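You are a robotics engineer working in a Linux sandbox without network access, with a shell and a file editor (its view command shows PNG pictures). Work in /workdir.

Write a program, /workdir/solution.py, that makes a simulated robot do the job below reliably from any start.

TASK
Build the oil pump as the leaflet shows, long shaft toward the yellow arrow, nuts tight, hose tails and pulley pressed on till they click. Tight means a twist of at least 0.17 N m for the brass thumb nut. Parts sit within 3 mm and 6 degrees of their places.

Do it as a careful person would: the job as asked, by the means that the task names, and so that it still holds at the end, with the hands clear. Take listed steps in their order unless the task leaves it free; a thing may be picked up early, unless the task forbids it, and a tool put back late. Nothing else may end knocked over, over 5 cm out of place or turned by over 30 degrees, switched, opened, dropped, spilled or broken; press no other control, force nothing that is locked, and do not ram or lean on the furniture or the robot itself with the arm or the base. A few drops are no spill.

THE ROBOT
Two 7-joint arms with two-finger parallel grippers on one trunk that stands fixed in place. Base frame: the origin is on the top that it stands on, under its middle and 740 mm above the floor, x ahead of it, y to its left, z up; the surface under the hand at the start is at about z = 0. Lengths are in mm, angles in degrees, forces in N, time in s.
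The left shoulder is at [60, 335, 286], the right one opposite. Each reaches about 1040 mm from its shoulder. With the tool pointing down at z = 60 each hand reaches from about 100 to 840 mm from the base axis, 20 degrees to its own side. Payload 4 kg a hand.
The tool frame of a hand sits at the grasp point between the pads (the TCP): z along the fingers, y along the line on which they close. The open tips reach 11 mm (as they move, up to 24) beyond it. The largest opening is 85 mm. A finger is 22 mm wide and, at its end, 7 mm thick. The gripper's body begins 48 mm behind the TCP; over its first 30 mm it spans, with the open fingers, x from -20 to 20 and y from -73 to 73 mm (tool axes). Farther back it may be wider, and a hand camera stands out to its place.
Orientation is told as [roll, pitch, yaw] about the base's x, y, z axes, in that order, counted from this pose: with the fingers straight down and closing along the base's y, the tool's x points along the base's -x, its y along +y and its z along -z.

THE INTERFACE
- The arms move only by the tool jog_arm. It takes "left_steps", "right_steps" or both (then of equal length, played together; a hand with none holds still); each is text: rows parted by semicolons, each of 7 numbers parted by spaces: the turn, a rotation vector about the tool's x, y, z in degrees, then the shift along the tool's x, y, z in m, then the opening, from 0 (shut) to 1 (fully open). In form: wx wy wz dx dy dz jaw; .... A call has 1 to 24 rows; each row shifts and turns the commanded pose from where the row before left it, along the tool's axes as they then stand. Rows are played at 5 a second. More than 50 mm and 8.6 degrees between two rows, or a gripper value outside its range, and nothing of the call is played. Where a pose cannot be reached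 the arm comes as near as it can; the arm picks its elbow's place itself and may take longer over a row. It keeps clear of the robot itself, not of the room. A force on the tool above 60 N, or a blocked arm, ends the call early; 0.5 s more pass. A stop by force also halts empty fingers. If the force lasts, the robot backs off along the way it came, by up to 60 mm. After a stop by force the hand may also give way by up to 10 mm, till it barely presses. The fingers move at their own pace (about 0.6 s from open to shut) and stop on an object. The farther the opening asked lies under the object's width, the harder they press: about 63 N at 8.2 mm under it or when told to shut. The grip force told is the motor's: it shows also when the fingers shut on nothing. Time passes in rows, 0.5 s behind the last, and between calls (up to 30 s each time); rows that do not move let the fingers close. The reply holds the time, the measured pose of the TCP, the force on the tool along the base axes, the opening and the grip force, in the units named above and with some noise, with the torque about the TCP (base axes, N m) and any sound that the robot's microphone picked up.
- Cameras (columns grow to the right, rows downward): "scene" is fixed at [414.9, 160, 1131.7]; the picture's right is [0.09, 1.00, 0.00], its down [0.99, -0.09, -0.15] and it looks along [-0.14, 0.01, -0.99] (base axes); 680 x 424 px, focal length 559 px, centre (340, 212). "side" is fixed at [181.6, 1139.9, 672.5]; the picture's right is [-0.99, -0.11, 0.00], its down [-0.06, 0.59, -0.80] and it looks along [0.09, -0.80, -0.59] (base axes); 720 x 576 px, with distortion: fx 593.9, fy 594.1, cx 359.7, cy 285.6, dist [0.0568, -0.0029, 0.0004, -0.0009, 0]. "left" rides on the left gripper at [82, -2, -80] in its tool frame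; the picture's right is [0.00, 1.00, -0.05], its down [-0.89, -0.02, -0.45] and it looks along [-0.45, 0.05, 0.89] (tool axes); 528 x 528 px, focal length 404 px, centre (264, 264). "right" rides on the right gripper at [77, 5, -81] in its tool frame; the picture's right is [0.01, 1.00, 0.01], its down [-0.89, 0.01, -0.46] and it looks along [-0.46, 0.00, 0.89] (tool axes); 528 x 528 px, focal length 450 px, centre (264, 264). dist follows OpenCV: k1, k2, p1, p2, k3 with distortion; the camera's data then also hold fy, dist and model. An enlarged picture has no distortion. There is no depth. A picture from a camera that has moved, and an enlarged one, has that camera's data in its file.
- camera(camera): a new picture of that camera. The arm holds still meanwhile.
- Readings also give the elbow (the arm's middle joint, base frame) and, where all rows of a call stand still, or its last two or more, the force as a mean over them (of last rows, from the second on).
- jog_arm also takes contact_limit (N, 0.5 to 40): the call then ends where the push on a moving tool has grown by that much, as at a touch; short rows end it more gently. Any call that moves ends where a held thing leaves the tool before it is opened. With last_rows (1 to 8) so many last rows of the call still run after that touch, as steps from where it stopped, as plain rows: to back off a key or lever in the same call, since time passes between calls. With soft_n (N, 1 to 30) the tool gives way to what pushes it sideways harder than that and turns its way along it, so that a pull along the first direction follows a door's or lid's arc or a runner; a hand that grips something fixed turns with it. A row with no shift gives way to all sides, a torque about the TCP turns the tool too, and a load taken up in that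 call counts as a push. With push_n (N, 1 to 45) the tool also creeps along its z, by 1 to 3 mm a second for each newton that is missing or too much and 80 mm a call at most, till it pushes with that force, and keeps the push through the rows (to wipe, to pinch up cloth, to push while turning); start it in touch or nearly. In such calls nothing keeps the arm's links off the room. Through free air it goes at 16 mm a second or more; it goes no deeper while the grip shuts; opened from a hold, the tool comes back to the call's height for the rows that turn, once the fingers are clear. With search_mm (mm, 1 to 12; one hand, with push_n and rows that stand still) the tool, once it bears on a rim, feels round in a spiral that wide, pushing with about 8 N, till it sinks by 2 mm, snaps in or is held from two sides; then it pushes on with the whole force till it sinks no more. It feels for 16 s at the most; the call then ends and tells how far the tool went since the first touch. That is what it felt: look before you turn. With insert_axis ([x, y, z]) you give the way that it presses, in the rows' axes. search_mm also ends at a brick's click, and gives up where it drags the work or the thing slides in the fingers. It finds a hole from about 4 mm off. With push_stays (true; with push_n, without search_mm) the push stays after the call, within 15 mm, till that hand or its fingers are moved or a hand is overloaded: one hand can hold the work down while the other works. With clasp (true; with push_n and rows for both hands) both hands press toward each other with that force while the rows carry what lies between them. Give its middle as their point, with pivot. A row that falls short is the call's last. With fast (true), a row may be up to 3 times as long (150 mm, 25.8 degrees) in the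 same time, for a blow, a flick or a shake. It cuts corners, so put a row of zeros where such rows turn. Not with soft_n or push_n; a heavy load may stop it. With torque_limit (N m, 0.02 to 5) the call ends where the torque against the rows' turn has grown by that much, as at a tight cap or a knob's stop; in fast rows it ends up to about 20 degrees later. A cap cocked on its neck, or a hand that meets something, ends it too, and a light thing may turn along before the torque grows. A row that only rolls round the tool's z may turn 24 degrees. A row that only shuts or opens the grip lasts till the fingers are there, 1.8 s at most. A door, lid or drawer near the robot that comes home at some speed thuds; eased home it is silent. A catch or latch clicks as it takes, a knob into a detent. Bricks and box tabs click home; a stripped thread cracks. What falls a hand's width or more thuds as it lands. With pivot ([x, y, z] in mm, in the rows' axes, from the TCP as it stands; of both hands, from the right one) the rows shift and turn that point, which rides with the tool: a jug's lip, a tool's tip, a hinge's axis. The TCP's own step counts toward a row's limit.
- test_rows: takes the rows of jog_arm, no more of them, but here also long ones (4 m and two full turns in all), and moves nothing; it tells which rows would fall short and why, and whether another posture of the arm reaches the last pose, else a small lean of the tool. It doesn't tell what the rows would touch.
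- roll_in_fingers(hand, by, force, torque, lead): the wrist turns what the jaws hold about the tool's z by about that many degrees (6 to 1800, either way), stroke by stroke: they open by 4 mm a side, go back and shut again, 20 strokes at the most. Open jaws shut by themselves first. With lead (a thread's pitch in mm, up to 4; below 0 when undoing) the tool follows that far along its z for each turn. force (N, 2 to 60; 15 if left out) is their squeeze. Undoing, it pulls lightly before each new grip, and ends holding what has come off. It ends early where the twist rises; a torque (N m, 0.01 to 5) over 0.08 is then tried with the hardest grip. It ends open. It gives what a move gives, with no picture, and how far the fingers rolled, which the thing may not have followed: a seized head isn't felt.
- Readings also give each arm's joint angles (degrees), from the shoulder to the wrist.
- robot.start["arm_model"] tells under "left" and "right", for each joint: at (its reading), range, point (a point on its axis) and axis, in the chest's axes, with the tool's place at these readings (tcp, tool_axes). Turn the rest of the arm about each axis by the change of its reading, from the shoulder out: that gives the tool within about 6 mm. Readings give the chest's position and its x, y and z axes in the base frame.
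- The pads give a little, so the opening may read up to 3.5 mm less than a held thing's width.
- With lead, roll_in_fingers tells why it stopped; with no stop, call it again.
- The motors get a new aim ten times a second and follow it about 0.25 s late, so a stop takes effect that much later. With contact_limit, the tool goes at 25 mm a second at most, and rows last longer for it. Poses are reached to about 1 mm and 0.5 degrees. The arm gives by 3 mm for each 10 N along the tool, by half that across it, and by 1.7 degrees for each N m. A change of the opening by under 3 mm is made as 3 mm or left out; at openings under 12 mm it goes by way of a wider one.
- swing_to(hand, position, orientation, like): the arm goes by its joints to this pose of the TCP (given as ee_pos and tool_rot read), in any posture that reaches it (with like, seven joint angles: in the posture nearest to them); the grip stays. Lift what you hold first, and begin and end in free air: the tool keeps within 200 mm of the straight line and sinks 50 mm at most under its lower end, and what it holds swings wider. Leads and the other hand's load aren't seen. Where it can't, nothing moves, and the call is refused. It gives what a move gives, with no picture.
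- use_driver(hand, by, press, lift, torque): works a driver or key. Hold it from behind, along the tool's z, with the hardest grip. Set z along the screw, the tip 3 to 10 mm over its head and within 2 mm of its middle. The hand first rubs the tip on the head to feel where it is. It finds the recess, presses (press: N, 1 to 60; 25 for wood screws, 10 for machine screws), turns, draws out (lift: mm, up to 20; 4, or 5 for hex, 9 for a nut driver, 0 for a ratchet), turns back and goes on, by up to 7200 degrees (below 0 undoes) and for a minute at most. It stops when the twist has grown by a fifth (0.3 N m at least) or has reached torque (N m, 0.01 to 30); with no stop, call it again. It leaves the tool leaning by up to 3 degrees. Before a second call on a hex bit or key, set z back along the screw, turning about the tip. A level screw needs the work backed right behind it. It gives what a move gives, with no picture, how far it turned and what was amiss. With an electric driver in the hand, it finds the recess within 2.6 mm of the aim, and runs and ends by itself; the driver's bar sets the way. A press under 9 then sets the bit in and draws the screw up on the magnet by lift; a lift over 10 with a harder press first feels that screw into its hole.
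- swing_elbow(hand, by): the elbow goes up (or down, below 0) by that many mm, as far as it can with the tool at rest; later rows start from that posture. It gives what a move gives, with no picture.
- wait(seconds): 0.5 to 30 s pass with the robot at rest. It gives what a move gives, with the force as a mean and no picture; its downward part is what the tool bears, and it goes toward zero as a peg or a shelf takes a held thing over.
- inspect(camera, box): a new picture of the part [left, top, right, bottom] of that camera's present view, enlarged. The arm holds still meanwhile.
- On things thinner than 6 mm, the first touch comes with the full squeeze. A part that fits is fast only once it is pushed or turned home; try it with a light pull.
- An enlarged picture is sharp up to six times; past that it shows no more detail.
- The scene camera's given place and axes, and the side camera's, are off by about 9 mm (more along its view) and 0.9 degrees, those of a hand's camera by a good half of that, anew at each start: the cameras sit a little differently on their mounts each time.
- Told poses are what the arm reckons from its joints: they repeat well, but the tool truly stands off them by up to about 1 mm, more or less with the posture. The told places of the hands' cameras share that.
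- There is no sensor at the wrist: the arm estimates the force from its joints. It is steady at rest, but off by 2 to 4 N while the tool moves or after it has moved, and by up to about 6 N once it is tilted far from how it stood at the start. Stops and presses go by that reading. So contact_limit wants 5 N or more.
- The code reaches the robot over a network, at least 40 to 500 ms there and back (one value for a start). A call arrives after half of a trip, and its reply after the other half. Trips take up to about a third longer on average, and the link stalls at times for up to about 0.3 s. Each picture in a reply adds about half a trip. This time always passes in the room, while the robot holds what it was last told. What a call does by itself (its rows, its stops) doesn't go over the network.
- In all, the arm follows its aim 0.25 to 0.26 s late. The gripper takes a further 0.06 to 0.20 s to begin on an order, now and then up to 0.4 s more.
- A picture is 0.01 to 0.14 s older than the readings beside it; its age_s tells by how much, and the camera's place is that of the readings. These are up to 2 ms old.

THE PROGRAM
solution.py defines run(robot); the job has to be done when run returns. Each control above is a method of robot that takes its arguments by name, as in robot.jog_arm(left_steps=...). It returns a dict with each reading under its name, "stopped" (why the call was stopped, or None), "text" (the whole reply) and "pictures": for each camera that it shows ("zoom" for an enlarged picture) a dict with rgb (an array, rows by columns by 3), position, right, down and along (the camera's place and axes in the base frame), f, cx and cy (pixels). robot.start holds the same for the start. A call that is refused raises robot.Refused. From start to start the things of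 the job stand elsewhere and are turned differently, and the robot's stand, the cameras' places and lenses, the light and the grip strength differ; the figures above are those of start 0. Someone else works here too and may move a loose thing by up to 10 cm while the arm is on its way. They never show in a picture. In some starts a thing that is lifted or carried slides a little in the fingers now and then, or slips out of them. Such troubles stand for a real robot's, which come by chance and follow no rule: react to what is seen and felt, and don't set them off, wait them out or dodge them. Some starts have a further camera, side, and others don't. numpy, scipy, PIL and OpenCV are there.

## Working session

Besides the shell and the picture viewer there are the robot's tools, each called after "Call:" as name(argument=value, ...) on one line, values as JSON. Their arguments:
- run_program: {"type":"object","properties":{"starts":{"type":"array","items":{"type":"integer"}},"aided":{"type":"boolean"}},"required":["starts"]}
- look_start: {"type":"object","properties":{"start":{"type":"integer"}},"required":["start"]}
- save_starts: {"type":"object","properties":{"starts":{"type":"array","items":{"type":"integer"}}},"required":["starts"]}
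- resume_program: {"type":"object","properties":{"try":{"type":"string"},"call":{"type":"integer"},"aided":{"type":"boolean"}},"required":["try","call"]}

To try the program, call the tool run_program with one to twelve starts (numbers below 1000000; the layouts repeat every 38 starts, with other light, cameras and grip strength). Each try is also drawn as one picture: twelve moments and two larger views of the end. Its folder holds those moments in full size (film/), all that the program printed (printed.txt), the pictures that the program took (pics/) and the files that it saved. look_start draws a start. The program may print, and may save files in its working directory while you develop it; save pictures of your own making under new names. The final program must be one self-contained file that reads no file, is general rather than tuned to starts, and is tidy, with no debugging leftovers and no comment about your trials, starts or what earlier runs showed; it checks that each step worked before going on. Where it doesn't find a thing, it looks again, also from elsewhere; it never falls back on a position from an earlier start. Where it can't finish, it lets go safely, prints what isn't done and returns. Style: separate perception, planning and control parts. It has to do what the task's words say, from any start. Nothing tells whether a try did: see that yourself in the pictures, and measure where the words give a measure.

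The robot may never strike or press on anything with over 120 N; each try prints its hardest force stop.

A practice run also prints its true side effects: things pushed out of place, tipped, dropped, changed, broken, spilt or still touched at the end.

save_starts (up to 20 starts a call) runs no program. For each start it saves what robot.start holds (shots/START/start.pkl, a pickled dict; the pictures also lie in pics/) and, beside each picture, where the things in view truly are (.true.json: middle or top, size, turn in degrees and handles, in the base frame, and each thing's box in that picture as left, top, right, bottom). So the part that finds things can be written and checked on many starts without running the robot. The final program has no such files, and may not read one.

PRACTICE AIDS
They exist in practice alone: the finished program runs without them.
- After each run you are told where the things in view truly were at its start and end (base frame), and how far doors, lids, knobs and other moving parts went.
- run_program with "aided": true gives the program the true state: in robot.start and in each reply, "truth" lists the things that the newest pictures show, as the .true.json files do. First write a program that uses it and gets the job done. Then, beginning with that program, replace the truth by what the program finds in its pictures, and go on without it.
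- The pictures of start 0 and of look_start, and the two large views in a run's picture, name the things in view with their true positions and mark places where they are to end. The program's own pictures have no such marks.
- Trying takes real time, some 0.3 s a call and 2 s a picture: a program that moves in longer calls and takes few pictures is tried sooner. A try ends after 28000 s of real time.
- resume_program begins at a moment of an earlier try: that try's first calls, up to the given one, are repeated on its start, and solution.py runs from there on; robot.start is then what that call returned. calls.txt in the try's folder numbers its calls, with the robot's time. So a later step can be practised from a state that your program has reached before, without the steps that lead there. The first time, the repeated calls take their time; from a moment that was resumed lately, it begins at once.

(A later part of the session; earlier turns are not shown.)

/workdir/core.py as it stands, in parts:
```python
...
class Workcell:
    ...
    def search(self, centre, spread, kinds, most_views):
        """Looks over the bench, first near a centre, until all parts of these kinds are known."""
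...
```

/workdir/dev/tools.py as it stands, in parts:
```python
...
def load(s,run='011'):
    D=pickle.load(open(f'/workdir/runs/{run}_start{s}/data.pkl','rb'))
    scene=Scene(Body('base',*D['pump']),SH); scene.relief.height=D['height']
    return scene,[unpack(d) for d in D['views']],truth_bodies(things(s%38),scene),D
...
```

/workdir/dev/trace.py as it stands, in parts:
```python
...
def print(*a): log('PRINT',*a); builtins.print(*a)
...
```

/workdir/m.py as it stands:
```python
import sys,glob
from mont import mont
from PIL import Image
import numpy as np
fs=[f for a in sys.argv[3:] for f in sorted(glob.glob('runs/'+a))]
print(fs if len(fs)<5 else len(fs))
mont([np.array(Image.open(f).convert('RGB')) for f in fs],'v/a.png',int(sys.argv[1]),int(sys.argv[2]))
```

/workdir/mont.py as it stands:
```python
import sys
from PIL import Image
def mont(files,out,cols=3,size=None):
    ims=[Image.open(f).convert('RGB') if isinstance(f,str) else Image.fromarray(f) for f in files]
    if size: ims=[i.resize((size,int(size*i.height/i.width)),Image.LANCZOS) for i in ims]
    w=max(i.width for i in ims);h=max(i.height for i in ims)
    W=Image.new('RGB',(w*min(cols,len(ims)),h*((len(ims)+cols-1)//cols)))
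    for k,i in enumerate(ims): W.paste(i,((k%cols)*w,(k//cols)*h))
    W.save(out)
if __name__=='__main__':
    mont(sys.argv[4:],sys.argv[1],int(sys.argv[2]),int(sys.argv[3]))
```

View /workdir/v/a.png

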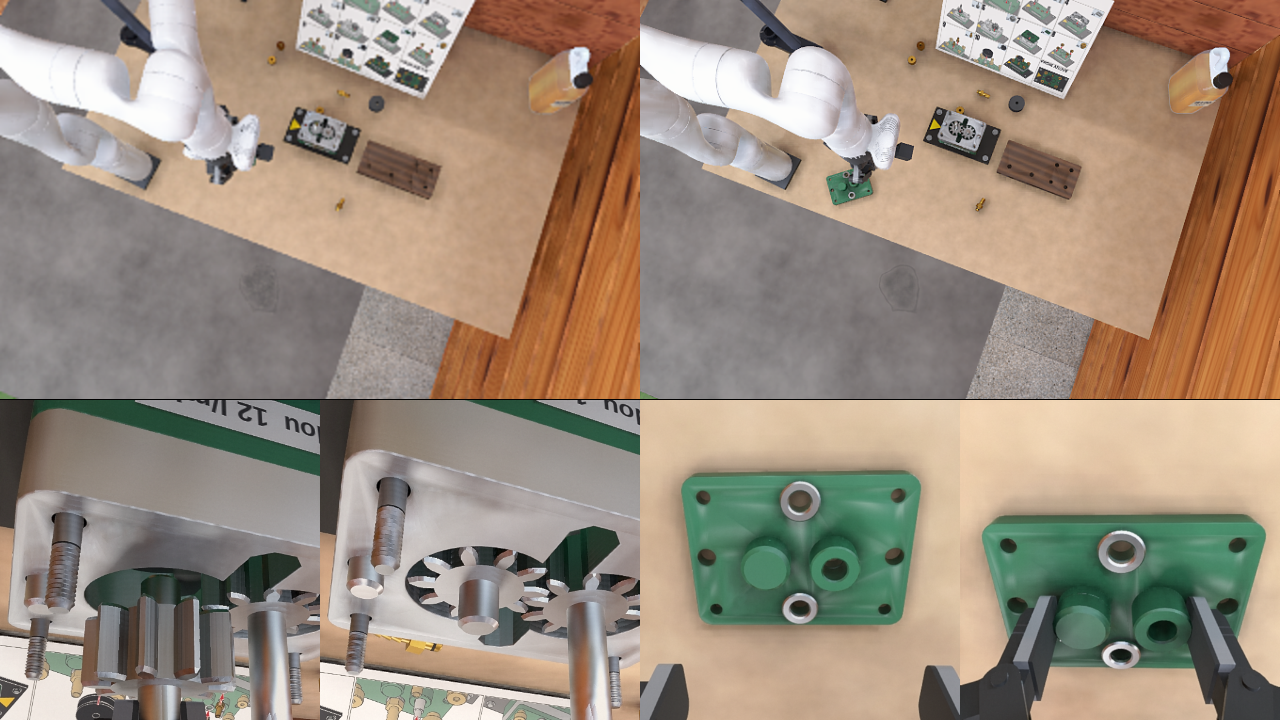

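```bash
cd /workdir && cat src/40_kin.py src/45_path.py; sed -n '95,197p' src/50_plan.py
```

```text
# ======================================================================================
# Planning
# ======================================================================================

COLUMN, UPPER_ARM = 9, 17      # an arm's spheres up to these cover its column, and its upper arm and elbow


def flipped(joints):
    """The other way in which the wrist holds the tool in the same pose."""
    return wrap(joints * (1, 1, 1, 1, 1, -1, 1) + (0, 0, 0, 0, 180, 0, 180))


class Kinematics:
    """One arm's chain: roll and pitch joints by turns, straight up when all read zero."""

    def __init__(self, start, hand):
        model = start["arm_model"][hand]
        chest = pose(start["chest position"], np.array(start["chest axes"], float).T)
        points = apply(chest, model["point"])
        axes = unit(np.array(model["axis"], float) @ chest[:3, :3].T)
        undo = np.eye(4)
        self.points, self.axes = np.zeros((7, 3)), np.zeros((7, 3))
        for k, reading in enumerate(model["at"]):
            self.points[k], self.axes[k] = apply(undo, points[k]), undo[:3, :3] @ axes[k]
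            undo = undo @ self._about(points[k], axes[k], -reading)
        self.tool = undo @ chest @ pose(model["tcp"], np.array(model["tool_axes"], float).T)
        self.limits = np.array(model["range"], float)
        self.signs = np.sign([axis[1 if k % 2 else 2] for k, axis in enumerate(self.axes)])
        self.shoulder = np.array([*self.points[0, :2], self.points[1, 2]])
        self.upper, self.fore = np.diff(self.points[[1, 3, 5], 2])
        self.hand = self.tool[2, 3] - self.points[5, 2]
        self.sideways = self.points[5, 1] - self.points[0, 1]

    @staticmethod
    def _about(point, axis, angle):
        rotation = turn(axis * angle)
        return pose(point - rotation @ point, rotation)

    def forward(self, joints):
        """The tool's pose, and a point on each joint's axis, and the axes."""
        frame, points, axes = np.eye(4), [], []
        for point, axis, angle in zip(self.points, self.axes, joints):
            points.append(apply(frame, point))
            axes.append(frame[:3, :3] @ axis)
            frame = frame @ self._about(point, axis, angle)
        return frame @ self.tool, np.array(points), np.array(axes)

    def posture(self, tool):
        """Joint angles with the elbow up for a tool pose; the stretched arm's if it is too far."""
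        wrist = tool[:3, 3] - self.hand * tool[:3, 2] - self.shoulder
        out = np.sqrt(max(wrist[0] ** 2 + wrist[1] ** 2 - self.sideways ** 2, 1.0))
        swing = heading(wrist) - np.degrees(np.arctan2(self.sideways, out))
        cosine = (out ** 2 + wrist[2] ** 2 - self.upper ** 2 - self.fore ** 2) / (2 * self.upper * self.fore)
        bend = np.arccos(np.clip(cosine, -1, 1))
        lean = np.arctan2(out, wrist[2]) - np.arctan2(self.fore * np.sin(bend), self.upper + self.fore * np.cos(bend))
        forearm = turn(Z * swing) @ turn(Y * np.degrees(lean + bend))
        rest = forearm.T @ tool[:3, :3] @ self.tool[:3, :3].T
        roll, pitch = heading(rest[:, 2]), np.degrees(np.arccos(np.clip(rest[2, 2], -1, 1)))
        spin = heading([-rest[2, 0], rest[2, 1]])
        joints = wrap(self.signs * np.array([swing, np.degrees(lean), 0, np.degrees(bend), roll, pitch, spin]))
        return flipped(joints) if abs(roll) > 125 else joints

    def margin(self, joints):
        """Degrees to spare at the tightest joint; the rolls need room for the elbow's drift."""
        below = joints - self.limits[:, 0] - (10, 5, 10, 16, 20, 6, 22)
        above = self.limits[:, 1] - joints - (10, 5, 10, 4, 20, 6, 22)
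        return min(below.min(), above.min())

    def overbend(self, joints):
        """By how many degrees the wrist is too bent."""
        return abs(joints[5]) + 4 - self.limits[5, 1]

    def within_reach(self, tool):
        """The tool pose, shifted level until the elbow is neither too bent nor too straight."""
        wrist = apply(tool, (0, 0, -self.hand)) - self.shoulder
        bends = np.radians(self.limits[3, ::-1] + (-4, 14))
        spans = self.upper ** 2 + self.fore ** 2 + 2 * self.upper * self.fore * np.cos(bends) - wrist[2] ** 2
        outward = wrist * (1, 1, 0)
        return shifted(tool, unit(outward) * np.sqrt(max(0.0, np.clip(outward @ outward, *spans))) - outward)

    def trespass(self, tool):
        """How near the hand and the forearm come to the axis of the other arm's column."""
        wrist = apply(tool, (0, 0, -self.hand))
        points = np.vstack([np.linspace(self.shoulder, wrist, 9), apply(tool, [(40, 0, -100), (0, 0, -45)])])
        return np.linalg.norm((points - self.shoulder * (1, -1, 1))[:, :2], axis=1).min()

    def follow(self, joints, tools):
        """The postures that the least joint motion gives along a path of tool poses."""
        postures = []
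        for goal in tools:
            for _ in range(2):
                tool, points, axes = self.forward(joints)
                jacobian = np.vstack([np.cross(axes, tool[:3, 3] - points).T / 1000, axes.T])
                error = np.r_[(goal[:3, 3] - tool[:3, 3]) / 1000,
                              np.radians(turn_vector(goal[:3, :3] @ tool[:3, :3].T))]
                step = jacobian.T @ np.linalg.solve(jacobian @ jacobian.T + 1e-5 * np.eye(6), error)
                joints = joints + np.degrees(step)
            postures.append(joints)
        return postures

    def keeps_elbow_up(self, joints, tools):
        postures = np.array(self.follow(joints, tools))
        inside = (postures > self.limits[:, 0] + 3) & (postures < self.limits[:, 1] - 3)
        return inside.all() and abs(postures[:, 2]).max() < 40 and abs(postures[-1, 2]) < 25

    def spheres(self, joints):
        """Centres and radii of spheres that cover the arm from its foot to the fingertips."""
        tool, points, _ = self.forward(joints)
        corners = [self.shoulder * (1, 1, 0), self.shoulder, points[3], points[5], apply(tool, (0, 0, -150))]
        links = [np.linspace(a, b, n, endpoint=False) for a, b, n in zip(corners, corners[1:], (6, 8, 6, 3))]
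        hand = apply(tool, [(20, 0, -150), (70, 0, -100), (0, 0, -90), (0, 0, -45), (0, 0, 0)])
        return np.vstack(links + [hand]), np.r_[np.full(23, 52.0), 65, 32, 72, 72, 50]


ROW_MM, ROW_DEGREES = 46.0, 8.4
ROW_JOINT_DEGREES = 11.0  # a joint that has to turn faster lags, and the elbow strays
HOVER = 90.0              # how far behind a grasp the hand stops to look
LOOK_OUT = 250.0          # the least height above the bench at which it travels while it searches


def straight(a, b, step=ROW_MM):
    """Poses from a (left out) to b, one for each row."""
    distance, angle = gap(a, b)
    count = max(1, int(np.ceil(max(distance / step, angle / ROW_DEGREES))))
    return [blend(a, b, k / count) for k in range(1, count + 1)]


def paced(poses):
    """Resamples a dense path into rows, with a short last one to settle on."""
    cost = np.cumsum([0] + [max(d / ROW_MM, a / ROW_DEGREES) + 1e-6
                            for d, a in map(gap, poses, poses[1:])])
    ease = min(0.3, cost[-1] / 2)
    marks = np.r_[np.linspace(0, cost[-1] - ease, int(np.ceil(cost[-1] - ease)) + 1)[1:], cost[-1]]
    places = np.interp(marks, cost, np.arange(len(poses)))
    steps = np.minimum(places.astype(int), len(poses) - 2)
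    return [blend(poses[k], poses[k + 1], place - k) for k, place in zip(steps, places)]


def unhurried(kinematics, joints, start, path):
    """The path with those rows halved in which a joint would have to turn too fast."""
    turns = abs(np.diff([joints] + kinematics.follow(joints, path), axis=0)).max(1)
    return [blend(a, b, share) for a, b, most in zip([start] + path, path, turns)
            for share in ((0.5, 1) if most > ROW_JOINT_DEGREES else (1,))]


def raised(tool, height):
    return shifted(tool, Z * max(0.0, height - tool[2, 3]))


def ascent(kinematics, tool, height):
    """A path up to a height: straight, as far as the arm reaches."""
    return [kinematics.within_reach(above) for above in straight(tool, raised(tool, height))]


def nearest_on(path, tool):
    between = [blend(a, b, share) for a, b in itertools.pairwise(path) for share in np.linspace(0, 1, 21)]
    return min(between, key=lambda other: np.hypot(*gap(other, tool)))


def bearing_down(kinematics, tool, lead):
    """The aim, so many mm lower, with which a tool presses straight down: the arm gives outward as well as up."""
    outward = (tool[:3, 3] - kinematics.shoulder) * (1, 1, 0)
    return shifted(tool, -lead * (Z + outward / max(1100.0, np.linalg.norm(outward) / 0.42)))


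def transit(kinematics, joints, start, goal, height, tuck=0.0):
    """A path that rises to `height`, swings round the shoulder with the elbow up, and sinks onto the goal.

    Halfway it is drawn toward the shoulder by the share `tuck` of its reach beyond the folded arm's.
    """
    first, last = raised(start, height), raised(goal, height)
    begin, end = kinematics.posture(first), kinematics.posture(last)
    begin = joints + wrap((flipped(begin) if begin[5] * joints[5] < 0 else begin) - joints)
    offsets = [inverse(kinematics.forward(q)[0]) @ p for q, p in ((begin, first), (end, last))]
    middle = []
    for share in np.linspace(0, 1, 3 + int(np.abs(end - begin).max() / 8)):
        tool = kinematics.forward(begin + share * (end - begin))[0] @ blend(*offsets, share)
        line = first[2, 3] + share * (last[2, 3] - first[2, 3])
        outward = (tool[:3, 3] - kinematics.shoulder) * (1, 1, 0)
        inward = tuck * np.sin(np.pi * share) * max(0.0, np.linalg.norm(outward) - 290)
        middle.append(kinematics.within_reach(shifted(raised(tool, line), -inward * unit(outward))))
    up, down = (ascent(kinematics, tool, height) for tool in (start, goal))
    return paced([start] + up + middle + down[::-1] + [goal])


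def swing_stages(kinematics, joints, path, height):
    """Pairs of tool pose and posture along a path, so close that swings from one to the next stay near it."""
    tools = [kinematics.within_reach(raised(tool, height)) for tool in path]
    points = np.array([tool[:3, 3] for tool in tools])
    for count in range(1, 6):
        stages = [tools[max(0, len(tools) * k // count - 1)] for k in range(1, count + 1)]
        evenly = np.linspace(joints, kinematics.posture(tools[-1]), count + 1)[1:]
        postures = [min(posture, flipped(posture), key=lambda option: np.linalg.norm(option - even))
                    for posture, even in zip(map(kinematics.posture, stages), evenly)]
        pairs = list(itertools.pairwise([joints] + postures))
        halfway = [kinematics.forward((a + b) / 2)[0][:3, 3] for a, b in pairs]
        strays = [np.linalg.norm(points - point, axis=1).min() for point in halfway[count > 1:]]
        if max(abs(a[0] - b[0]) for a, b in pairs) < 90 and max(*strays, height - halfway[0][2]) < 40:
            break
    return zip(stages, postures)


def arm_gap(spheres, other_spheres):
    (centres, radii), (other_centres, other_radii) = spheres, other_spheres
    return (np.linalg.norm(centres[:, None] - other_centres, axis=-1) - radii[:, None] - other_radii).min()


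@dataclass
class Route:
    goal: np.ndarray
    height: float
    tuck: float
    spheres: tuple            # what the arm sweeps on the way
    crowding: float           # the most that it meets there
    cost: float


def plan_route(scene, arm, goal, lowest):
    """The lowest route to a goal that passes over the parts and keeps clear of what is tall."""
    kinematics, load = arm.kinematics, arm.load.body.skin[::5] if arm.load else np.zeros((1, 3))
    carried = np.vstack([gripper(pose(), arm.jaw).skin, load])
    path = transit(kinematics, arm.joints, arm.pose, goal, lowest)
    hang = max(-(carried @ tool[2, :3]).min() for tool in path)
    lowest = max(lowest, max(body.skin[:, 2].max() for body in [scene.pump] + scene.loose) + 15 + hang)
    chosen = None
    for rise, tuck in itertools.product(range(0, 301, 75), (0.0, 0.5, 0.9)):
        cost = rise / 15 + 8 * tuck
        if chosen is None or cost < chosen.cost and (rise == 0 or lowest + rise < 480):
            path = transit(kinematics, arm.joints, arm.pose, goal, lowest + rise, tuck)
            postures = [kinematics.posture(tool) for tool in path]
            lacks = np.array([(scene.crowding(kinematics, joints), 170 - kinematics.trespass(tool),
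                               25 - scene.room(apply(tool, load)).min(), 8 * kinematics.overbend(joints))
                              for tool, joints in zip(path, postures)])
            cost += (np.maximum(lacks, 0) ** 2).sum() / 60
            if chosen is None or cost < chosen.cost:
                chosen = Route(goal, lowest + rise, tuck, swept_spheres(kinematics, postures), lacks[:, 0].max(), cost)
    return chosen


def swept_spheres(kinematics, postures):
    spheres = [kinematics.spheres(joints) for joints in postures]
    return (np.vstack([centres[COLUMN:] for centres, _ in spheres]),
            np.concatenate([radii[COLUMN:] for _, radii in spheres]))


def best_route(scene, arm, options, lowest):
    """(cost, route) to the best of some (cost, tool pose), cheapest first.  A crowded way there adds to the cost."""
    chosen, allowed = (np.inf, None), max(25.0, scene.crowding(arm.kinematics, arm.joints) + 5)
    for cost, tool in itertools.islice(options, 10):
        if cost >= chosen[0]:
            break
        route = plan_route(scene, arm, tool, lowest)
        chosen = min(chosen, (cost + max(0.0, route.crowding - allowed) ** 2 / 4, route), key=rating)
    return chosen


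def plan_parking(scene, arm, busy):
    """A route for an idle arm to a place that is clear of the room, of the pump and of the spheres `busy`."""
    kinematics = arm.kinematics

    def option(azimuth, radius, spin):
        place = kinematics.shoulder * (1, 1, 0) + level(azimuth) * radius + Z * 370
        tool = pose(place, turn(Z * (azimuth + 180 + spin)) @ TOOL_DOWN)
        joints = kinematics.posture(tool)
        room = arm_gap(swept_spheres(kinematics, [joints]), busy)
        away = np.linalg.norm((place - scene.pump.middle)[:2])
        return (scene.crowding(kinematics, joints, 35) ** 2 + 6 * max(0.0, 60 - room) - 0.15 * min(room, 250)
                - 0.05 * min(away, 400) - 0.03 * min(kinematics.trespass(tool), 800)
                + abs(joints - arm.joints).max() / 15, tool)

    options = [min((option(azimuth, radius, spin) for radius in (230, 300, 380) for spin in (-80, 0, 80)), key=rating)
               for azimuth in np.arange(-60, 136, 15) * np.sign(kinematics.shoulder[1])]
    return best_route(scene, arm, sorted(options, key=rating), scene.bench + 225)[1]


def plan_vantage(scene, arm, target, distance, points, weights):
    """(cost, route) to the arm's best place for seeing weighted points round a target."""
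    options = []
    for lean, yaw in itertools.product(leans(20, 38), range(0, 360, 30)):
        rotation = lean @ turn(Z * yaw) @ TOOL_DOWN
        lens = arm.lens.seen_from(pose(target - distance * rotation[:, 2], rotation @ turn(X * -6)))
        tool = lens.pose @ inverse(arm.mount)
        joints = arm.kinematics.posture(tool)
        crowding = scene.crowding(arm.kinematics, joints)
        if arm.kinematics.margin(joints) >= 3 and tool[2, 3] >= scene.bench + 150 and crowding < 15:
            seen = (weights * unit(lens.eye - points)[:, 2] ** 2) @ lens.shows(lens.project(points), 35)
            options.append((arm.reluctance(tool) + angle_between(tool[:3, 2], -Z) / 20 + 3 * crowding
                            + trespass_cost(arm.kinematics, tool) - 100 * seen / weights.sum(), tool))
    roomy = ((cost, tool) for cost, tool in sorted(options, key=rating) if scene.clearance(tool, WIDEST, None, 40) > 39)
    return best_route(scene, arm, roomy, scene.bench + LOOK_OUT)


def calibration_poses(scene, kinematics, apart):
    """Tool poses that show the pump's base from three sides, so many degrees apart."""
    centre = scene.pump.pose[:3, 3]
    azimuth, poses = heading(centre - kinematics.shoulder), []
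    for spin, distance in ((-apart, 140), (0, 190), (apart, 140)):
        rotations = [turn(level(azimuth + 90) * lean) @ turn(Z * (azimuth + 180 + spin)) @ TOOL_DOWN
                     for lean in range(-40, 41, 5)]
        poses.append(min((pose(centre - distance * rotation[:, 2], rotation) for rotation in rotations),
                         key=lambda tool: reach_cost(kinematics, tool)
                         + scene.crowding(kinematics, kinematics.posture(tool))))
    return poses
```

View /workdir/runs/035_start2044/film.png

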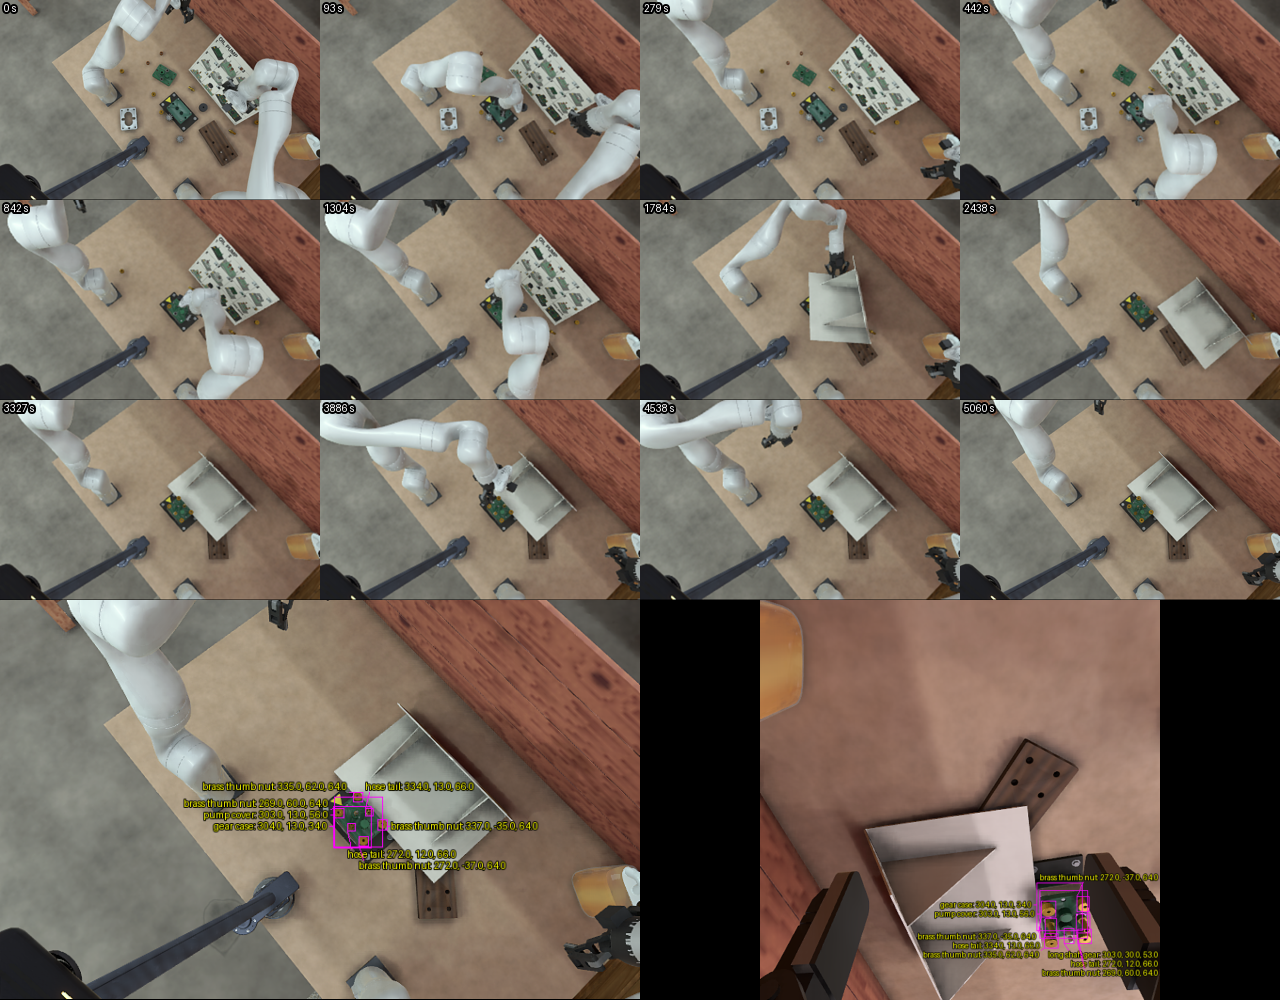

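```bash
cd /workdir && cat src/22_bench.py src/30_detect.py; sed -n '1,71p' src/50_plan.py
```

```text
def disc(radius):
    return cv2.getStructuringElement(cv2.MORPH_ELLIPSE, (2 * max(1, round(radius)) + 1,) * 2)


def morph(mask, operation, radius):
    return cv2.morphologyEx(mask.astype(np.uint8), operation, disc(radius)).astype(bool)


def depth_in(mask):
    """Each pixel's distance from the nearest one outside the mask."""
    return cv2.distanceTransform(mask.astype(np.uint8), cv2.DIST_L2, cv2.DIST_MASK_PRECISE)


def tint(logs):
    """Red and blue against green, from the logarithms of a colour."""
    return logs[..., ::2] - logs[..., 1:2]


def bare_bench(view, likely):
    """Masks of the smooth, evenly coloured bench top: what looks like it, and what surely is.

    `likely` are points that mostly lie on it.
    """
    logs = np.log(cv2.GaussianBlur(view.rgb.astype(np.float32), (0, 0), 1.3) + 10)
    slope = np.sqrt(sum(cv2.Sobel(logs, cv2.CV_32F, *order, scale=1 / 8) ** 2 for order in ((1, 0), (0, 1))).sum(-1))
    pixels = view.project(likely)
    u, v = np.rint(pixels[view.shows(pixels)]).astype(int).T
    if len(u) < 120:
        return np.zeros_like(view.usable), np.zeros_like(view.usable)
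    hue = tint(logs) - np.median(tint(logs[v, u]), axis=0)
    even = (slope < np.clip(3.5 * np.percentile(slope[v, u], 40), 0.025, 0.045)) & (np.linalg.norm(hue, axis=-1) < 0.24)
    labels, count = ndimage.label(morph(even & view.usable, cv2.MORPH_OPEN, 2))
    sure = np.bincount(labels[v, u], minlength=count + 1) > max(120, 0.25 * len(u))
    sure[0] = False
    area = np.bincount(labels.ravel()) / view.pixels_per_mm(likely[view.shows(pixels)].mean(0)) ** 2
    means = np.array([ndimage.mean(layer, labels, np.arange(count + 1))
                      for layer in (hue[..., 0], hue[..., 1], logs[..., 1])])
    red, blue, light = means - means[:, [np.argmax(area * sure)]]
    alike = (abs(red + blue) < 0.045) & (red - blue < 0.12) & (blue - red < 0.06) & (area > 2500) & sure.any()
    alike &= np.where(area > 4e4, abs(light) < 0.7, (light > -0.35) & (light < 0.1))      # paper is lighter and bluer
    greyer = cv2.GaussianBlur(hue[..., 1] - hue[..., 0], (0, 0), 3) > 0.08
    return (sure | alike)[labels] & (labels > 0), sure[labels] & ~greyer


class Relief:
    """How high whatever stands on the bench can be at most: every line of sight to bare bench is free."""
    CELL = 10.0
    TOP = 500.0           # this high means a wall, or unknown
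    TALLEST = 300.0       # of things that stand on the bench

    def __init__(self, centre):
        self.grid = Grid(self.CELL)
        self.height = np.full(self.grid.shape, self.TOP)
        self.from_pump = np.linalg.norm(self.grid.xy - centre[:2], axis=-1)
        self.bench = self.from_pump < 120
        self._room = None

    @property
    def bare(self):
        return self.bench & (self.height == 0)

    def inland(self, point):
        """How far a point lies inside the bench's outline."""
        return depth_in(self.bench)[self.grid.index(point)] * self.CELL

    def likely_bench(self, z):
        return self.grid.points(z)[self.bare if self.bare.sum() > 500 else abs(self.from_pump - 180) < 60]

    def widen(self, view, top, z):
        """Takes a mask of the bench top into the bench's outline."""
        pixels = view.project(self.grid.points(z))
        seen = view.shows(pixels) & (sample(top.astype(np.float32), pixels) > 0.5)
        hull = cv2.convexHull(np.argwhere(self.bench | morph(seen, cv2.MORPH_ERODE, 2))[:, ::-1].astype(np.int32))
        self.bench = cv2.fillConvexPoly(np.zeros(self.grid.shape, np.uint8), hull, 1).astype(bool)

    def carve(self, view, free, z, doubt):
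        """Lowers the relief to the lines of sight through the free pixels, less a rim of `doubt` mm."""
        density = view.f / np.linalg.norm(view.at_height(view.centre, z) - view.eye)
        free = morph(morph(free, cv2.MORPH_CLOSE, 15 * density), cv2.MORPH_ERODE, doubt * density)
        for height in np.arange(0, min(self.TOP, view.eye[2] - z - 20), self.CELL):
            cells = np.nonzero(self.height > height)
            pixels = view.project(np.column_stack([self.grid.xy[cells], np.full(len(cells[0]), z + height)]))
            seen = view.shows(pixels)
            u, v = np.rint(pixels[seen]).astype(int).T
            seen[seen] = free[v, u]
            self.height[cells[0][seen], cells[1][seen]] = height
        enclosed = self.bench | ndimage.binary_closing(self.height == 0, disc(18))
        self.height[enclosed] = np.minimum(self.height[enclosed], self.TALLEST)
        self._room = None

    def lower(self, centres, radii, heights):
        for centre, radius, height in zip(centres, radii, heights):
            under = np.linalg.norm(self.grid.xy - centre[:2], axis=-1) < radius
            self.height[under] = np.minimum(self.height[under], max(height, 0))
        self._room = None

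    def room(self, points):
        """The distance from each point to the relief; negative inside it."""
        if self._room is None:
            solid = self.height[..., None] > np.arange(0, self.TOP, self.CELL) + self.CELL / 2
            outside, inside = (np.float32(ndimage.distance_transform_edt(mask)) for mask in (~solid, solid))
            self._room = (outside - np.minimum(inside, 6)) * self.CELL
        layers = np.clip(np.rint(points[..., 2] / self.CELL), 0, self._room.shape[2] - 1).astype(int)
        return self._room[(*self.grid.index(points), layers)]


def materials(view, bare):
    """Masks of the materials, told by their colours against the bench round them."""
    logs = np.log(cv2.GaussianBlur(view.rgb.astype(np.float32), (0, 0), 1.3) + 10)
    weight = bare[::8, ::8].astype(np.float32)
    bench = cv2.GaussianBlur(logs[::8, ::8] * weight[..., None], (0, 0), 10) + 1e-3 * np.median(logs[bare], axis=0)
    bench /= cv2.GaussianBlur(weight, (0, 0), 10)[..., None] + 1e-3
    logs -= cv2.resize(bench, bare.shape[::-1])
    (red, blue), light = np.moveaxis(tint(logs), -1, 0), logs[..., 1]
    masks = {"wood": (red > 0.03) & (red - blue < 0.3) & (light < -0.25),
             "green": red < -0.25,
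             "black": (blue - red > 0.08) & (red > -0.3) & (light < -0.35),
             "steel": (blue - red > 0.07) & (red > -0.27) & (light > -0.6),
             "bright": (blue - red > 0.07) & (red > -0.27) & (light > -0.33),
             "brass": (red - blue > 0.35) | (blue < -0.15) & (red > -0.25)}
    return {name: mask & view.usable & ~bare for name, mask in masks.items()}


def expanses(mask, radius):
    """The parts of a mask that hold a disc of this radius."""
    return depth_in(depth_in(mask) <= radius) < 0.97 * radius


def lying_poses(kind, tilt):
    """The rotations in which a thing is tried at this tilt."""
    period = PARTS[kind].period if kind in PARTS else 180
    step, upright = 3 if SHAPES[kind].reach > 60 else 6, tilt % 180 == 0
    yaws = np.arange(0, (period or step) if upright else 360, step)
    rolls = (0, period / 2) if period and not upright else (0,)
    return [turn(Z * yaw) @ turn(Y * tilt) @ turn(Z * roll) for yaw in yaws for roll in rolls]


@dataclass(frozen=True)
class Family:
    """Things that look alike from afar."""
    kinds: tuple
    material: str
    size: float               # of the patch of material that gives one away
    least_share: float        # of the material in that patch
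    lookalikes: tuple         # other things of that colour


FAMILIES = (
    Family(("block",), "wood", 170, 0.2, ("robot", "base")),
    Family(("cover",), "green", 110, 0.3, ("base",)),
    Family(("case",), "steel", 130, 0.18, ("robot", "base")),
    Family(("pulley",), "black", 44, 0.25, ("robot", "base", "block", "cover")),
    Family(GEARS, "steel", 36, 0.15, ("robot", "bolts", "case", "cover")),
    Family(("nut", "hose tail", "bush"), "brass", 26, 0.15, ("arrow",)),
    Family(("dowel",), "bright", 9, 0.15,
           ("robot", "bolts", "case", "cover", "pulley", "long gear", "short gear", "nut", "hose tail", "bush")),
)


class Finder:
    """Finds the loose things in one view, and brings the scene up to date."""

    def __init__(self, view, bare, scene):
        self.view, self.bare, self.scene = view, bare, scene
        self.density = view.pixels_per_mm(view.at_height(view.centre, scene.bench))
        unknown = view.usable & ~bare & ~view.cover(scene.bodies(), 8)
        self.backdrop = expanses(unknown, 70 * self.density)      # the leaflet, the floor, a wall
        self.masks = materials(view, bare)

    def update(self):
        view, scene = self.view, self.scene
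        scene.loose = [body for body in scene.loose if not self.gone(body)]
        trim = [Body(kind, scene.pump.pose, scene.pump.scale) for kind in ("arrow", "bolts")]
        for family in FAMILIES:
            kinds = [kind for kind in family.kinds if scene.lacks(kind)]
            if kinds:
                known = [body for body in trim + scene.built() + scene.bodies() if body.kind in family.lookalikes]
                known += [body for body in scene.built() if body.kind in family.kinds]
                if family.size > 50 and scene.any_upset(kinds):
                    known.remove(scene.pump)
                mask = self.masks[family.material] & ~view.cover(known, 2.5)
                if family.material == "steel" or scene.any_upset(kinds):
                    mask &= ~self.backdrop
                for pixel in self.candidates(mask, self.ground(kinds, scene.bodies()), family):
                    self.explain(pixel, kinds, mask, family)

    def box(self, mask, size):
        """The mask's area in square mm within a square of this size round each pixel."""
        side = round(size * self.density) | 1
        return cv2.boxFilter(mask.astype(np.float32), -1, (side, side), borderType=cv2.BORDER_CONSTANT) * size ** 2

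    def ground(self, kinds, others):
        """How well each pixel does as a loose thing's surroundings.  What has fallen may lie against the backdrop."""
        ground = ((self.bare | self.view.cover(others, 8)) & self.view.usable).astype(np.float32)
        if self.scene.any_upset(kinds):
            ground[self.backdrop] = 0.6
        return ground

    def candidates(self, mask, ground, family):
        """Pixels in the middle of patches of the mask that have ground all round them."""
        view, size = self.view, family.size
        share = self.box(self.box(mask, size), size / 2) * 4 / size ** 4
        inner = self.box(view.usable, size + 24)
        surrounded = (self.box(ground, size + 70) - self.box(ground, size + 24)
                      > (0.35 if size > 50 else 0.55) * (self.box(view.usable, size + 70) - inner))
        side = round(size * self.density / 2) | 1
        highest = share == cv2.dilate(share, np.ones((side, side), np.uint8))
        share *= highest & surrounded & (inner > 0.55 * (size + 24) ** 2)
        for _ in range(14):
            _, top, _, pixel = cv2.minMaxLoc(share)
            if top < family.least_share:
                break
            cv2.circle(share, pixel, int(0.8 * max(size, 20) * self.density), 0, -1)
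            yield np.array(pixel, float)

    def shown(self, body):
        return self.view.shows(self.view.project(body.world(body.shape.surface))).mean()

    def gone(self, body):
        return (self.shown(body) > 0.5 and self.bare[self.view.cover([body])].mean() > 0.4
                and edge_support(body, self.view, tolerance=2.0)[0] < 0.4)

    def explain(self, pixel, kinds, mask, family):
        """Enters the thing that lies at a pixel, if any, in the scene."""
        view, scene = self.view, self.scene
        spot = view.at_height(pixel, scene.bench) if family.size > 50 else scene.ground_along(view, pixel)
        sight = np.linspace(view.at_height(pixel, scene.bench), view.at_height(pixel, spot[2] + 90), 25)
        known = [body for body in scene.loose if body.kind in family.kinds and body.distance(sight).min() < 3]
        others = [body for body in scene.bodies() if body not in known]
        reach = max(SHAPES[kind].reach for kind in kinds)
        near = view.around(pixel, 1.2 * reach * view.pixels_per_mm(spot))
        mask = mask & near & ~view.cover([body for body in others if body.kind in family.kinds], 1)
        options, mirrors, shade = [], family.material in ("steel", "bright"), mask.astype(np.float32)

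        def consider(guess, doubt, bonus):
            body = measure_loose(guess, [view], others, doubt)
            merit = self.merit(body, mask, mirrors, others)
            if merit:
                options.append((merit + bonus, body))

        for body in known:
            if body.kind in kinds:
                surplus = sum(other.kind == body.kind for other in scene.loose) > scene.lacks(body.kind)
                consider(body, 6, 0.05 + body.lead - 0.25 * surplus)
        leeway = 12 + reach / (2 if reach > 100 else 6)
        edges = EdgeField(view if mirrors else view.marked(mask), spot, 1.4 * reach + leeway,
                          1.1 if reach < 60 else 40 / reach)
        for tilts, bonus in ((USUAL_TILTS, 0.05), (ODD_TILTS, 0.0)):
            if tilts is ODD_TILTS and (kinds == ["dowel"] and "dowel" not in scene.upset
                                       or any(merit > 1.45 for merit, _ in options)):
                break
            for kind, tilt in [(kind, tilt) for kind in kinds for tilt in tilts.get(kind, ())]:
                guesses = [edges.slide(self.laid(kind, rotation, pixel, spot), leeway, others)
                           for rotation in lying_poses(kind, tilt)]
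                for guess in () if mirrors else guesses:
                    inside = guess.middle + (guess.skin - guess.middle) * (0.8 if reach > 60 else 1.0)
                    guess.score *= sample(shade, view.project(inside)[None]).mean() ** 2
                likeliest = best(guesses)
                consider(likeliest, 0, bonus)
                if 70 < tilt < 110:
                    consider(best(guess for guess in guesses if guess.axis @ likeliest.axis < -0.5), 0, bonus)
        if (family.size > 50 and scene.any_upset(kinds) and all(merit < 1.45 for merit, _ in options)
                and scene.relief.bench[scene.relief.grid.index(spot)]):
            consider(measure_propped(self.laid(kinds[0], np.eye(3), pixel, spot), view), 0, -0.05)
        if options:
            merit, found = max(options, key=rating)
            rivals = [rival for rival, body in options if body.kind != found.kind]
            found.lead = min(0.2, merit - max(rivals, default=0))
            if self.shown(found) > (0.6 if family.size > 50 else 0.8):
                scene.loose = [body for body in scene.loose if body not in known] + [found]

    def laid(self, kind, rotation, pixel, spot):
        """A thing that rests at the spot's height and has its middle on the pixel's line of sight."""
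        body = Body(kind, pose(spot, rotation), self.scene.pump.scale)
        in_block = kind == "dowel" and rotation[2, 2] > 0.99 and 12 < spot[2] - self.scene.bench < 24
        body = resting(body, spot[2] - BLOCK_SOCKET * body.scale * in_block)
        return body.at(shifted(body.pose, self.view.at_height(pixel, body.middle[2]) - body.middle))

    def merit(self, body, mask, mirrors, others):
        """How well a body explains the edges and a patch of its material; 0 if it is not to be believed."""
        view = self.view
        patch = view.cover([body]) & view.usable
        ring = view.cover([body], 22) & ~view.cover([body], 10) & view.usable
        if self.shown(body) < 0.3 or not ring.any():
            return 0.0
        filled, explained = mask[patch].mean(), mask[patch].sum() / max(mask.sum(), 1)
        ground = self.ground([body.kind], others)[ring].mean()
        least = np.clip(1.05 - filled * explained ** 0.5, 0.25, 0.6)
        if self.backdrop[ring].mean() > 0.1 and ground < 0.95:
            least = 0.49
        elif body.kind == "dowel":
            least = 0.3 if is_upright(body) and body.pose[2, 3] > self.scene.bench + 3 else 0.42
        elif mirrors or body.kind == "cover":
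            least = np.clip(least, 0.33, 0.42)
        if (body.score < least or filled < (0.4 if body.reach > 60 else 0.1) or explained < 0.5
                or self.bare[patch].mean() > 0.35 or ground < (0.72 if body.kind == "dowel" else 0.5)
                or min(other.distance(body.middle[None])[0] for other in others) < 0.5):
            return 0.0
        return body.score + explained * (1.0 if mirrors else filled)


class Scene:
    """What is known of the bench: the pump as built so far, the loose parts and the rest."""

    def __init__(self, pump, shoulders):
        self.pump = pump
        self.mast = mast()
        self.fixed = self.mast + [column(shoulder) for shoulder in shoulders]
        self.relief = Relief(pump.middle)
        self.loose = []
        self.upset = set()    # kinds of which one may have fallen over
        self.doubts = []      # places where a part was expected and not got
        self.fitted = {}      # (kind, place): pose in the pump's nominal frame

    @property
    def bench(self):
        return self.pump.world((0, 0, -BASE_HEIGHT))[2]

    def anchor(self, frame):
        """Puts the pump at this pose, and what lies on the bench at the height that goes with it."""
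        for body in self.loose:
            body.pose = shifted(body.pose, Z * (frame[2, 3] - self.pump.pose[2, 3]))
        self.pump = self.pump.at(frame)

    def bodies(self, but=None):
        return [body for body in [self.pump] + self.fixed + self.loose if body is not but]

    def seat(self, kind, place, height=None, yaw=0.0):
        """A part at its place in the pump, seated or with its underside at another nominal height."""
        height = PARTS[kind].home if height is None else height
        rotation = self.pump.pose[:3, :3] @ turn(Z * yaw)
        return Body(kind, pose(self.pump.world((*place, height)), rotation), self.pump.scale)

    def built(self):
        return [self.seat(kind, place, yaw=heading(frame[:, 0])) for (kind, place), frame in self.fitted.items()]

    def lacks(self, kind):
        """How many things of a kind are still about on the bench."""
        return 1 if kind == "block" else sum((kind, place) not in self.fitted for place in PARTS[kind].places)

    def any_upset(self, kinds):
        return not self.upset.isdisjoint(kinds)

    def doubted(self, body):
        """How much speaks against a part being where it was seen: vain tries there, and a place at the bench's edge."""
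        tries = sum(np.linalg.norm(body.middle - place) < 15 for place in self.doubts)
        return tries + 3 * (self.relief.inland(body.middle) < 45)

    def knows_all(self, kind):
        return sum(body.kind == kind and self.doubted(body) < 2 for body in self.loose) >= self.lacks(kind)

    def ground_along(self, view, pixel):
        """Where a small thing seen at this pixel rests: on the pump, another large thing or the bench."""
        carriers = [self.pump] + [body for body in self.loose if body.reach > 60]
        for height in (COVER_TOP + BASE_HEIGHT, CASE_TOP + BASE_HEIGHT, BASE_HEIGHT,
                       CASE_TOP, BLOCK_HEIGHT, COVER_TOP - CASE_TOP, PLATE_HEIGHT):
            z = self.bench + height * self.pump.scale
            probes = view.at_height(pixel, z + 10) - np.outer((11, 8.5), Z)
            if any(under < 0 < over for under, over in (body.distance(probes) for body in carriers)):
                return view.at_height(pixel, z)
        return view.at_height(pixel, self.bench)

    def yaw_of(self, body):
        return heading(body.pose[:, 0]) - heading(self.pump.pose[:, 0])

    def build_in(self, kind, place, body):
        self.fitted[kind, place] = pose((*place, PARTS[kind].home), turn(Z * self.yaw_of(body)))
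        shape = base_shape()
        for (name, _), frame in self.fitted.items():
            shape.include(SHAPES[name], frame)
        self.pump = Body("base", self.pump.pose, self.pump.scale, shape=shape)
```

```bash
cd /workdir && cat > dev/p1.py <<'E'
import json,glob,cv2,numpy as np,sys,re
d='/workdir/runs/%s/'%sys.argv[1]; a,b=float(sys.argv[2]),float(sys.argv[3])
fs=sorted([f for f in glob.glob(d+'pics/*.json') if 'true' not in f],key=lambda f:int(f.split('/')[-1].split('_')[0]))
fs=[f for f in fs if not f.split('/')[-1].startswith('000')]
C=[l.split() for l in open(d+'calls.txt') if re.search('inspect|camera',l)]
print(len(fs),len(C))
skip=set()
for i,c in enumerate(C):
    if c[3]=='camera': skip|={i-1,i-2,i-3,i-4}
for i,(f,c) in enumerate(zip(fs,C)):
    if a<=float(c[1])<=b and i not in skip:
        j=json.load(open(f)); p=np.array(j['position']); al=np.array(j['along'])
        print(c[0],c[1],f.split('/')[-1][:-5],p.round().astype(int),'->',(p-al*p[2]/al[2])[:2].round().astype(int))
E
python3 dev/p1.py 035_start2044 60 260; python3 dev/p1.py 035_start2044 1150 2200
```

```text
1445 1445
31 61.8 038_zoom [350  79 243] -> [289  -1]
32 62.2 039_zoom [350  79 243] -> [289  -1]
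37 77.6 046_zoom [229 -20 244] -> [322  17]
38 78.0 047_zoom [229 -20 244] -> [322  17]
41 83.3 051_zoom [355 -50 294] -> [281  46]
42 83.7 052_zoom [355 -50 294] -> [281  46]
56 103.8 069_left [271  30 481] -> [245  75]
64 122.8 078_left [648 232 452] -> [484 375]
72 137.7 087_left [ 368 -212  451] -> [ 228 -283]
81 155.8 098_left [ 40 598 452] -> [ 40 378]
90 175.0 109_left [ 223 -126  377] -> [  21 -281]
97 200.9 117_left [500 -42 451] -> [ 476 -163]
106 220.8 127_left [180 710 480] -> [180 659]
114 232.0 136_right [  71 -619  481] -> [  70 -568]
123 248.7 146_right [108  30 451] -> [-31 -12]
1445 1445
518 1160.0 567_zoom [ 492 -391  158] -> [ 549 -494]
532 1196.1 582_zoom [ 527 -513  193] -> [ 507 -402]
536 1203.4 586_zoom [ 529 -513  104] -> [ 518 -454]
542 1217.4 592_zoom [295 136 196] -> [345  34]
544 1219.3 594_zoom [295 136 183] -> [342  41]
607 1399.1 660_zoom [252  41 213] -> [372  67]
614 1407.4 667_right [290  11 482] -> [290 -41]
622 1418.7 675_right [300 212 451] -> [351 378]
629 1426.5 682_right [  60 -143  453] -> [ 112 -308]
637 1439.0 690_right [212  96 378] -> [ 12 252]
646 1450.0 700_right [ 560 -410  481] -> [ 516 -435]
648 1457.9 702_zoom [ 672 -353  194] -> [ 580 -288]
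652 1464.9 706_zoom [ 671 -353  104] -> [ 622 -319]
655 1473.0 709_zoom [227  43 198] -> [278 -59]
657 1474.9 711_zoom [227  43 184] -> [274 -52]
671 1506.3 725_zoom [298  51 198] -> [261 -57]
673 1508.8 727_zoom [295  43 189] -> [264 -44]
689 1546.5 744_zoom [190 -12 202] -> [284 -45]
691 1548.3 746_zoom [190 -13 188] -> [277 -45]
705 1581.4 760_zoom [392 236 135] -> [420 176]
717 1603.9 772_zoom [455  82 196] -> [433 159]
724 1610.3 780_left [420 160 361] -> [387 179]
731 1617.1 787_left [570 351 421] -> [525 350]
733 1650.1 789_zoom [731 254 203] -> [704 264]
737 1657.1 793_zoom [751 245 117] -> [736 251]
740 1693.5 797_zoom [569 286 141] -> [558 267]
749 1746.7 806_zoom [585 303 193] -> [545 234]
753 1753.8 810_zoom [554 249 129] -> [527 202]
758 1777.5 815_zoom [551 191  44] -> [492  88]
765 1789.5 823_zoom [545 139 194] -> [489  82]
772 1796.2 830_left [479  90 361] -> [441  90]
774 1829.6 832_zoom [688 213 125] -> [576  96]
778 1836.9 836_zoom [658 182  46] -> [616 139]
796 1927.5 858_zoom [564 268 158] -> [504 163]
803 1939.5 865_zoom [485 170 195] -> [541 227]
807 1946.7 869_zoom [486 170 104] -> [516 201]
812 1962.8 874_zoom [352 -32 197] -> [271 -34]
814 1964.7 876_zoom [352 -32 184] -> [277 -34]
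865 2116.9 929_zoom [353 -40 214] -> [265 -34]
869 2134.3 933_zoom [ 479 -306  204] -> [ 462 -287]
876 2140.7 940_right [ 450 -261  362] -> [ 468 -293]
883 2149.3 947_right [349  87 396] -> [373 -98]
891 2166.5 955_right [ 242 -608  451] -> [ 405 -465]
898 2175.7 962_right [ 690 -211  481] -> [ 665 -164]
901 2193.1 965_zoom [457  16 196] -> [445  72]
```

```bash
cd /workdir && python3 m.py 5 330 035_start2044/pics/{744_zoom,746_zoom,760_zoom,772_zoom,780_left,787_left,789_zoom,793_zoom,797_zoom,806_zoom,810_zoom,815_zoom,823_zoom,830_left,832_zoom}.png >/dev/null; sed -n '733,776p' runs/035_start2044/calls.txt | sed 's/ s / /; s/jog_arm/j/' | tr '\n' ';'
```

```text
733 1650.1 inspect;734 1652.5 j;735 1655.5 j;736 1656.8 j;737 1657.1 inspect;738 1659.2 j;739 1693.2 j;740 1693.5 inspect;741 1695.0 j;742 1697.4 j;743 1698.4 j;744 1700.1 j;745 1701.7 j;746 1733.2 j;747 1744.8 swing_to;748 1746.4 j;749 1746.7 inspect;750 1749.0 j;751 1752.2 j;752 1753.6 j;753 1753.8 inspect;754 1756.0 j;755 1764.4 j;756 1775.4 swing_to;757 1777.2 j;758 1777.5 inspect;759 1779.7 j;760 1781.3 j;761 1782.2 j;762 1784.4 j;763 1786.0 j;764 1789.2 j;765 1789.5 inspect;766 1793.0 j;767 1794.3 wait;768 1794.5 inspect;769 1795.0 inspect;770 1795.4 inspect;771 1795.8 inspect;772 1796.2 camera;773 1829.3 j;774 1829.6 inspect;775 1832.0 j;776 1835.2 j;
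```

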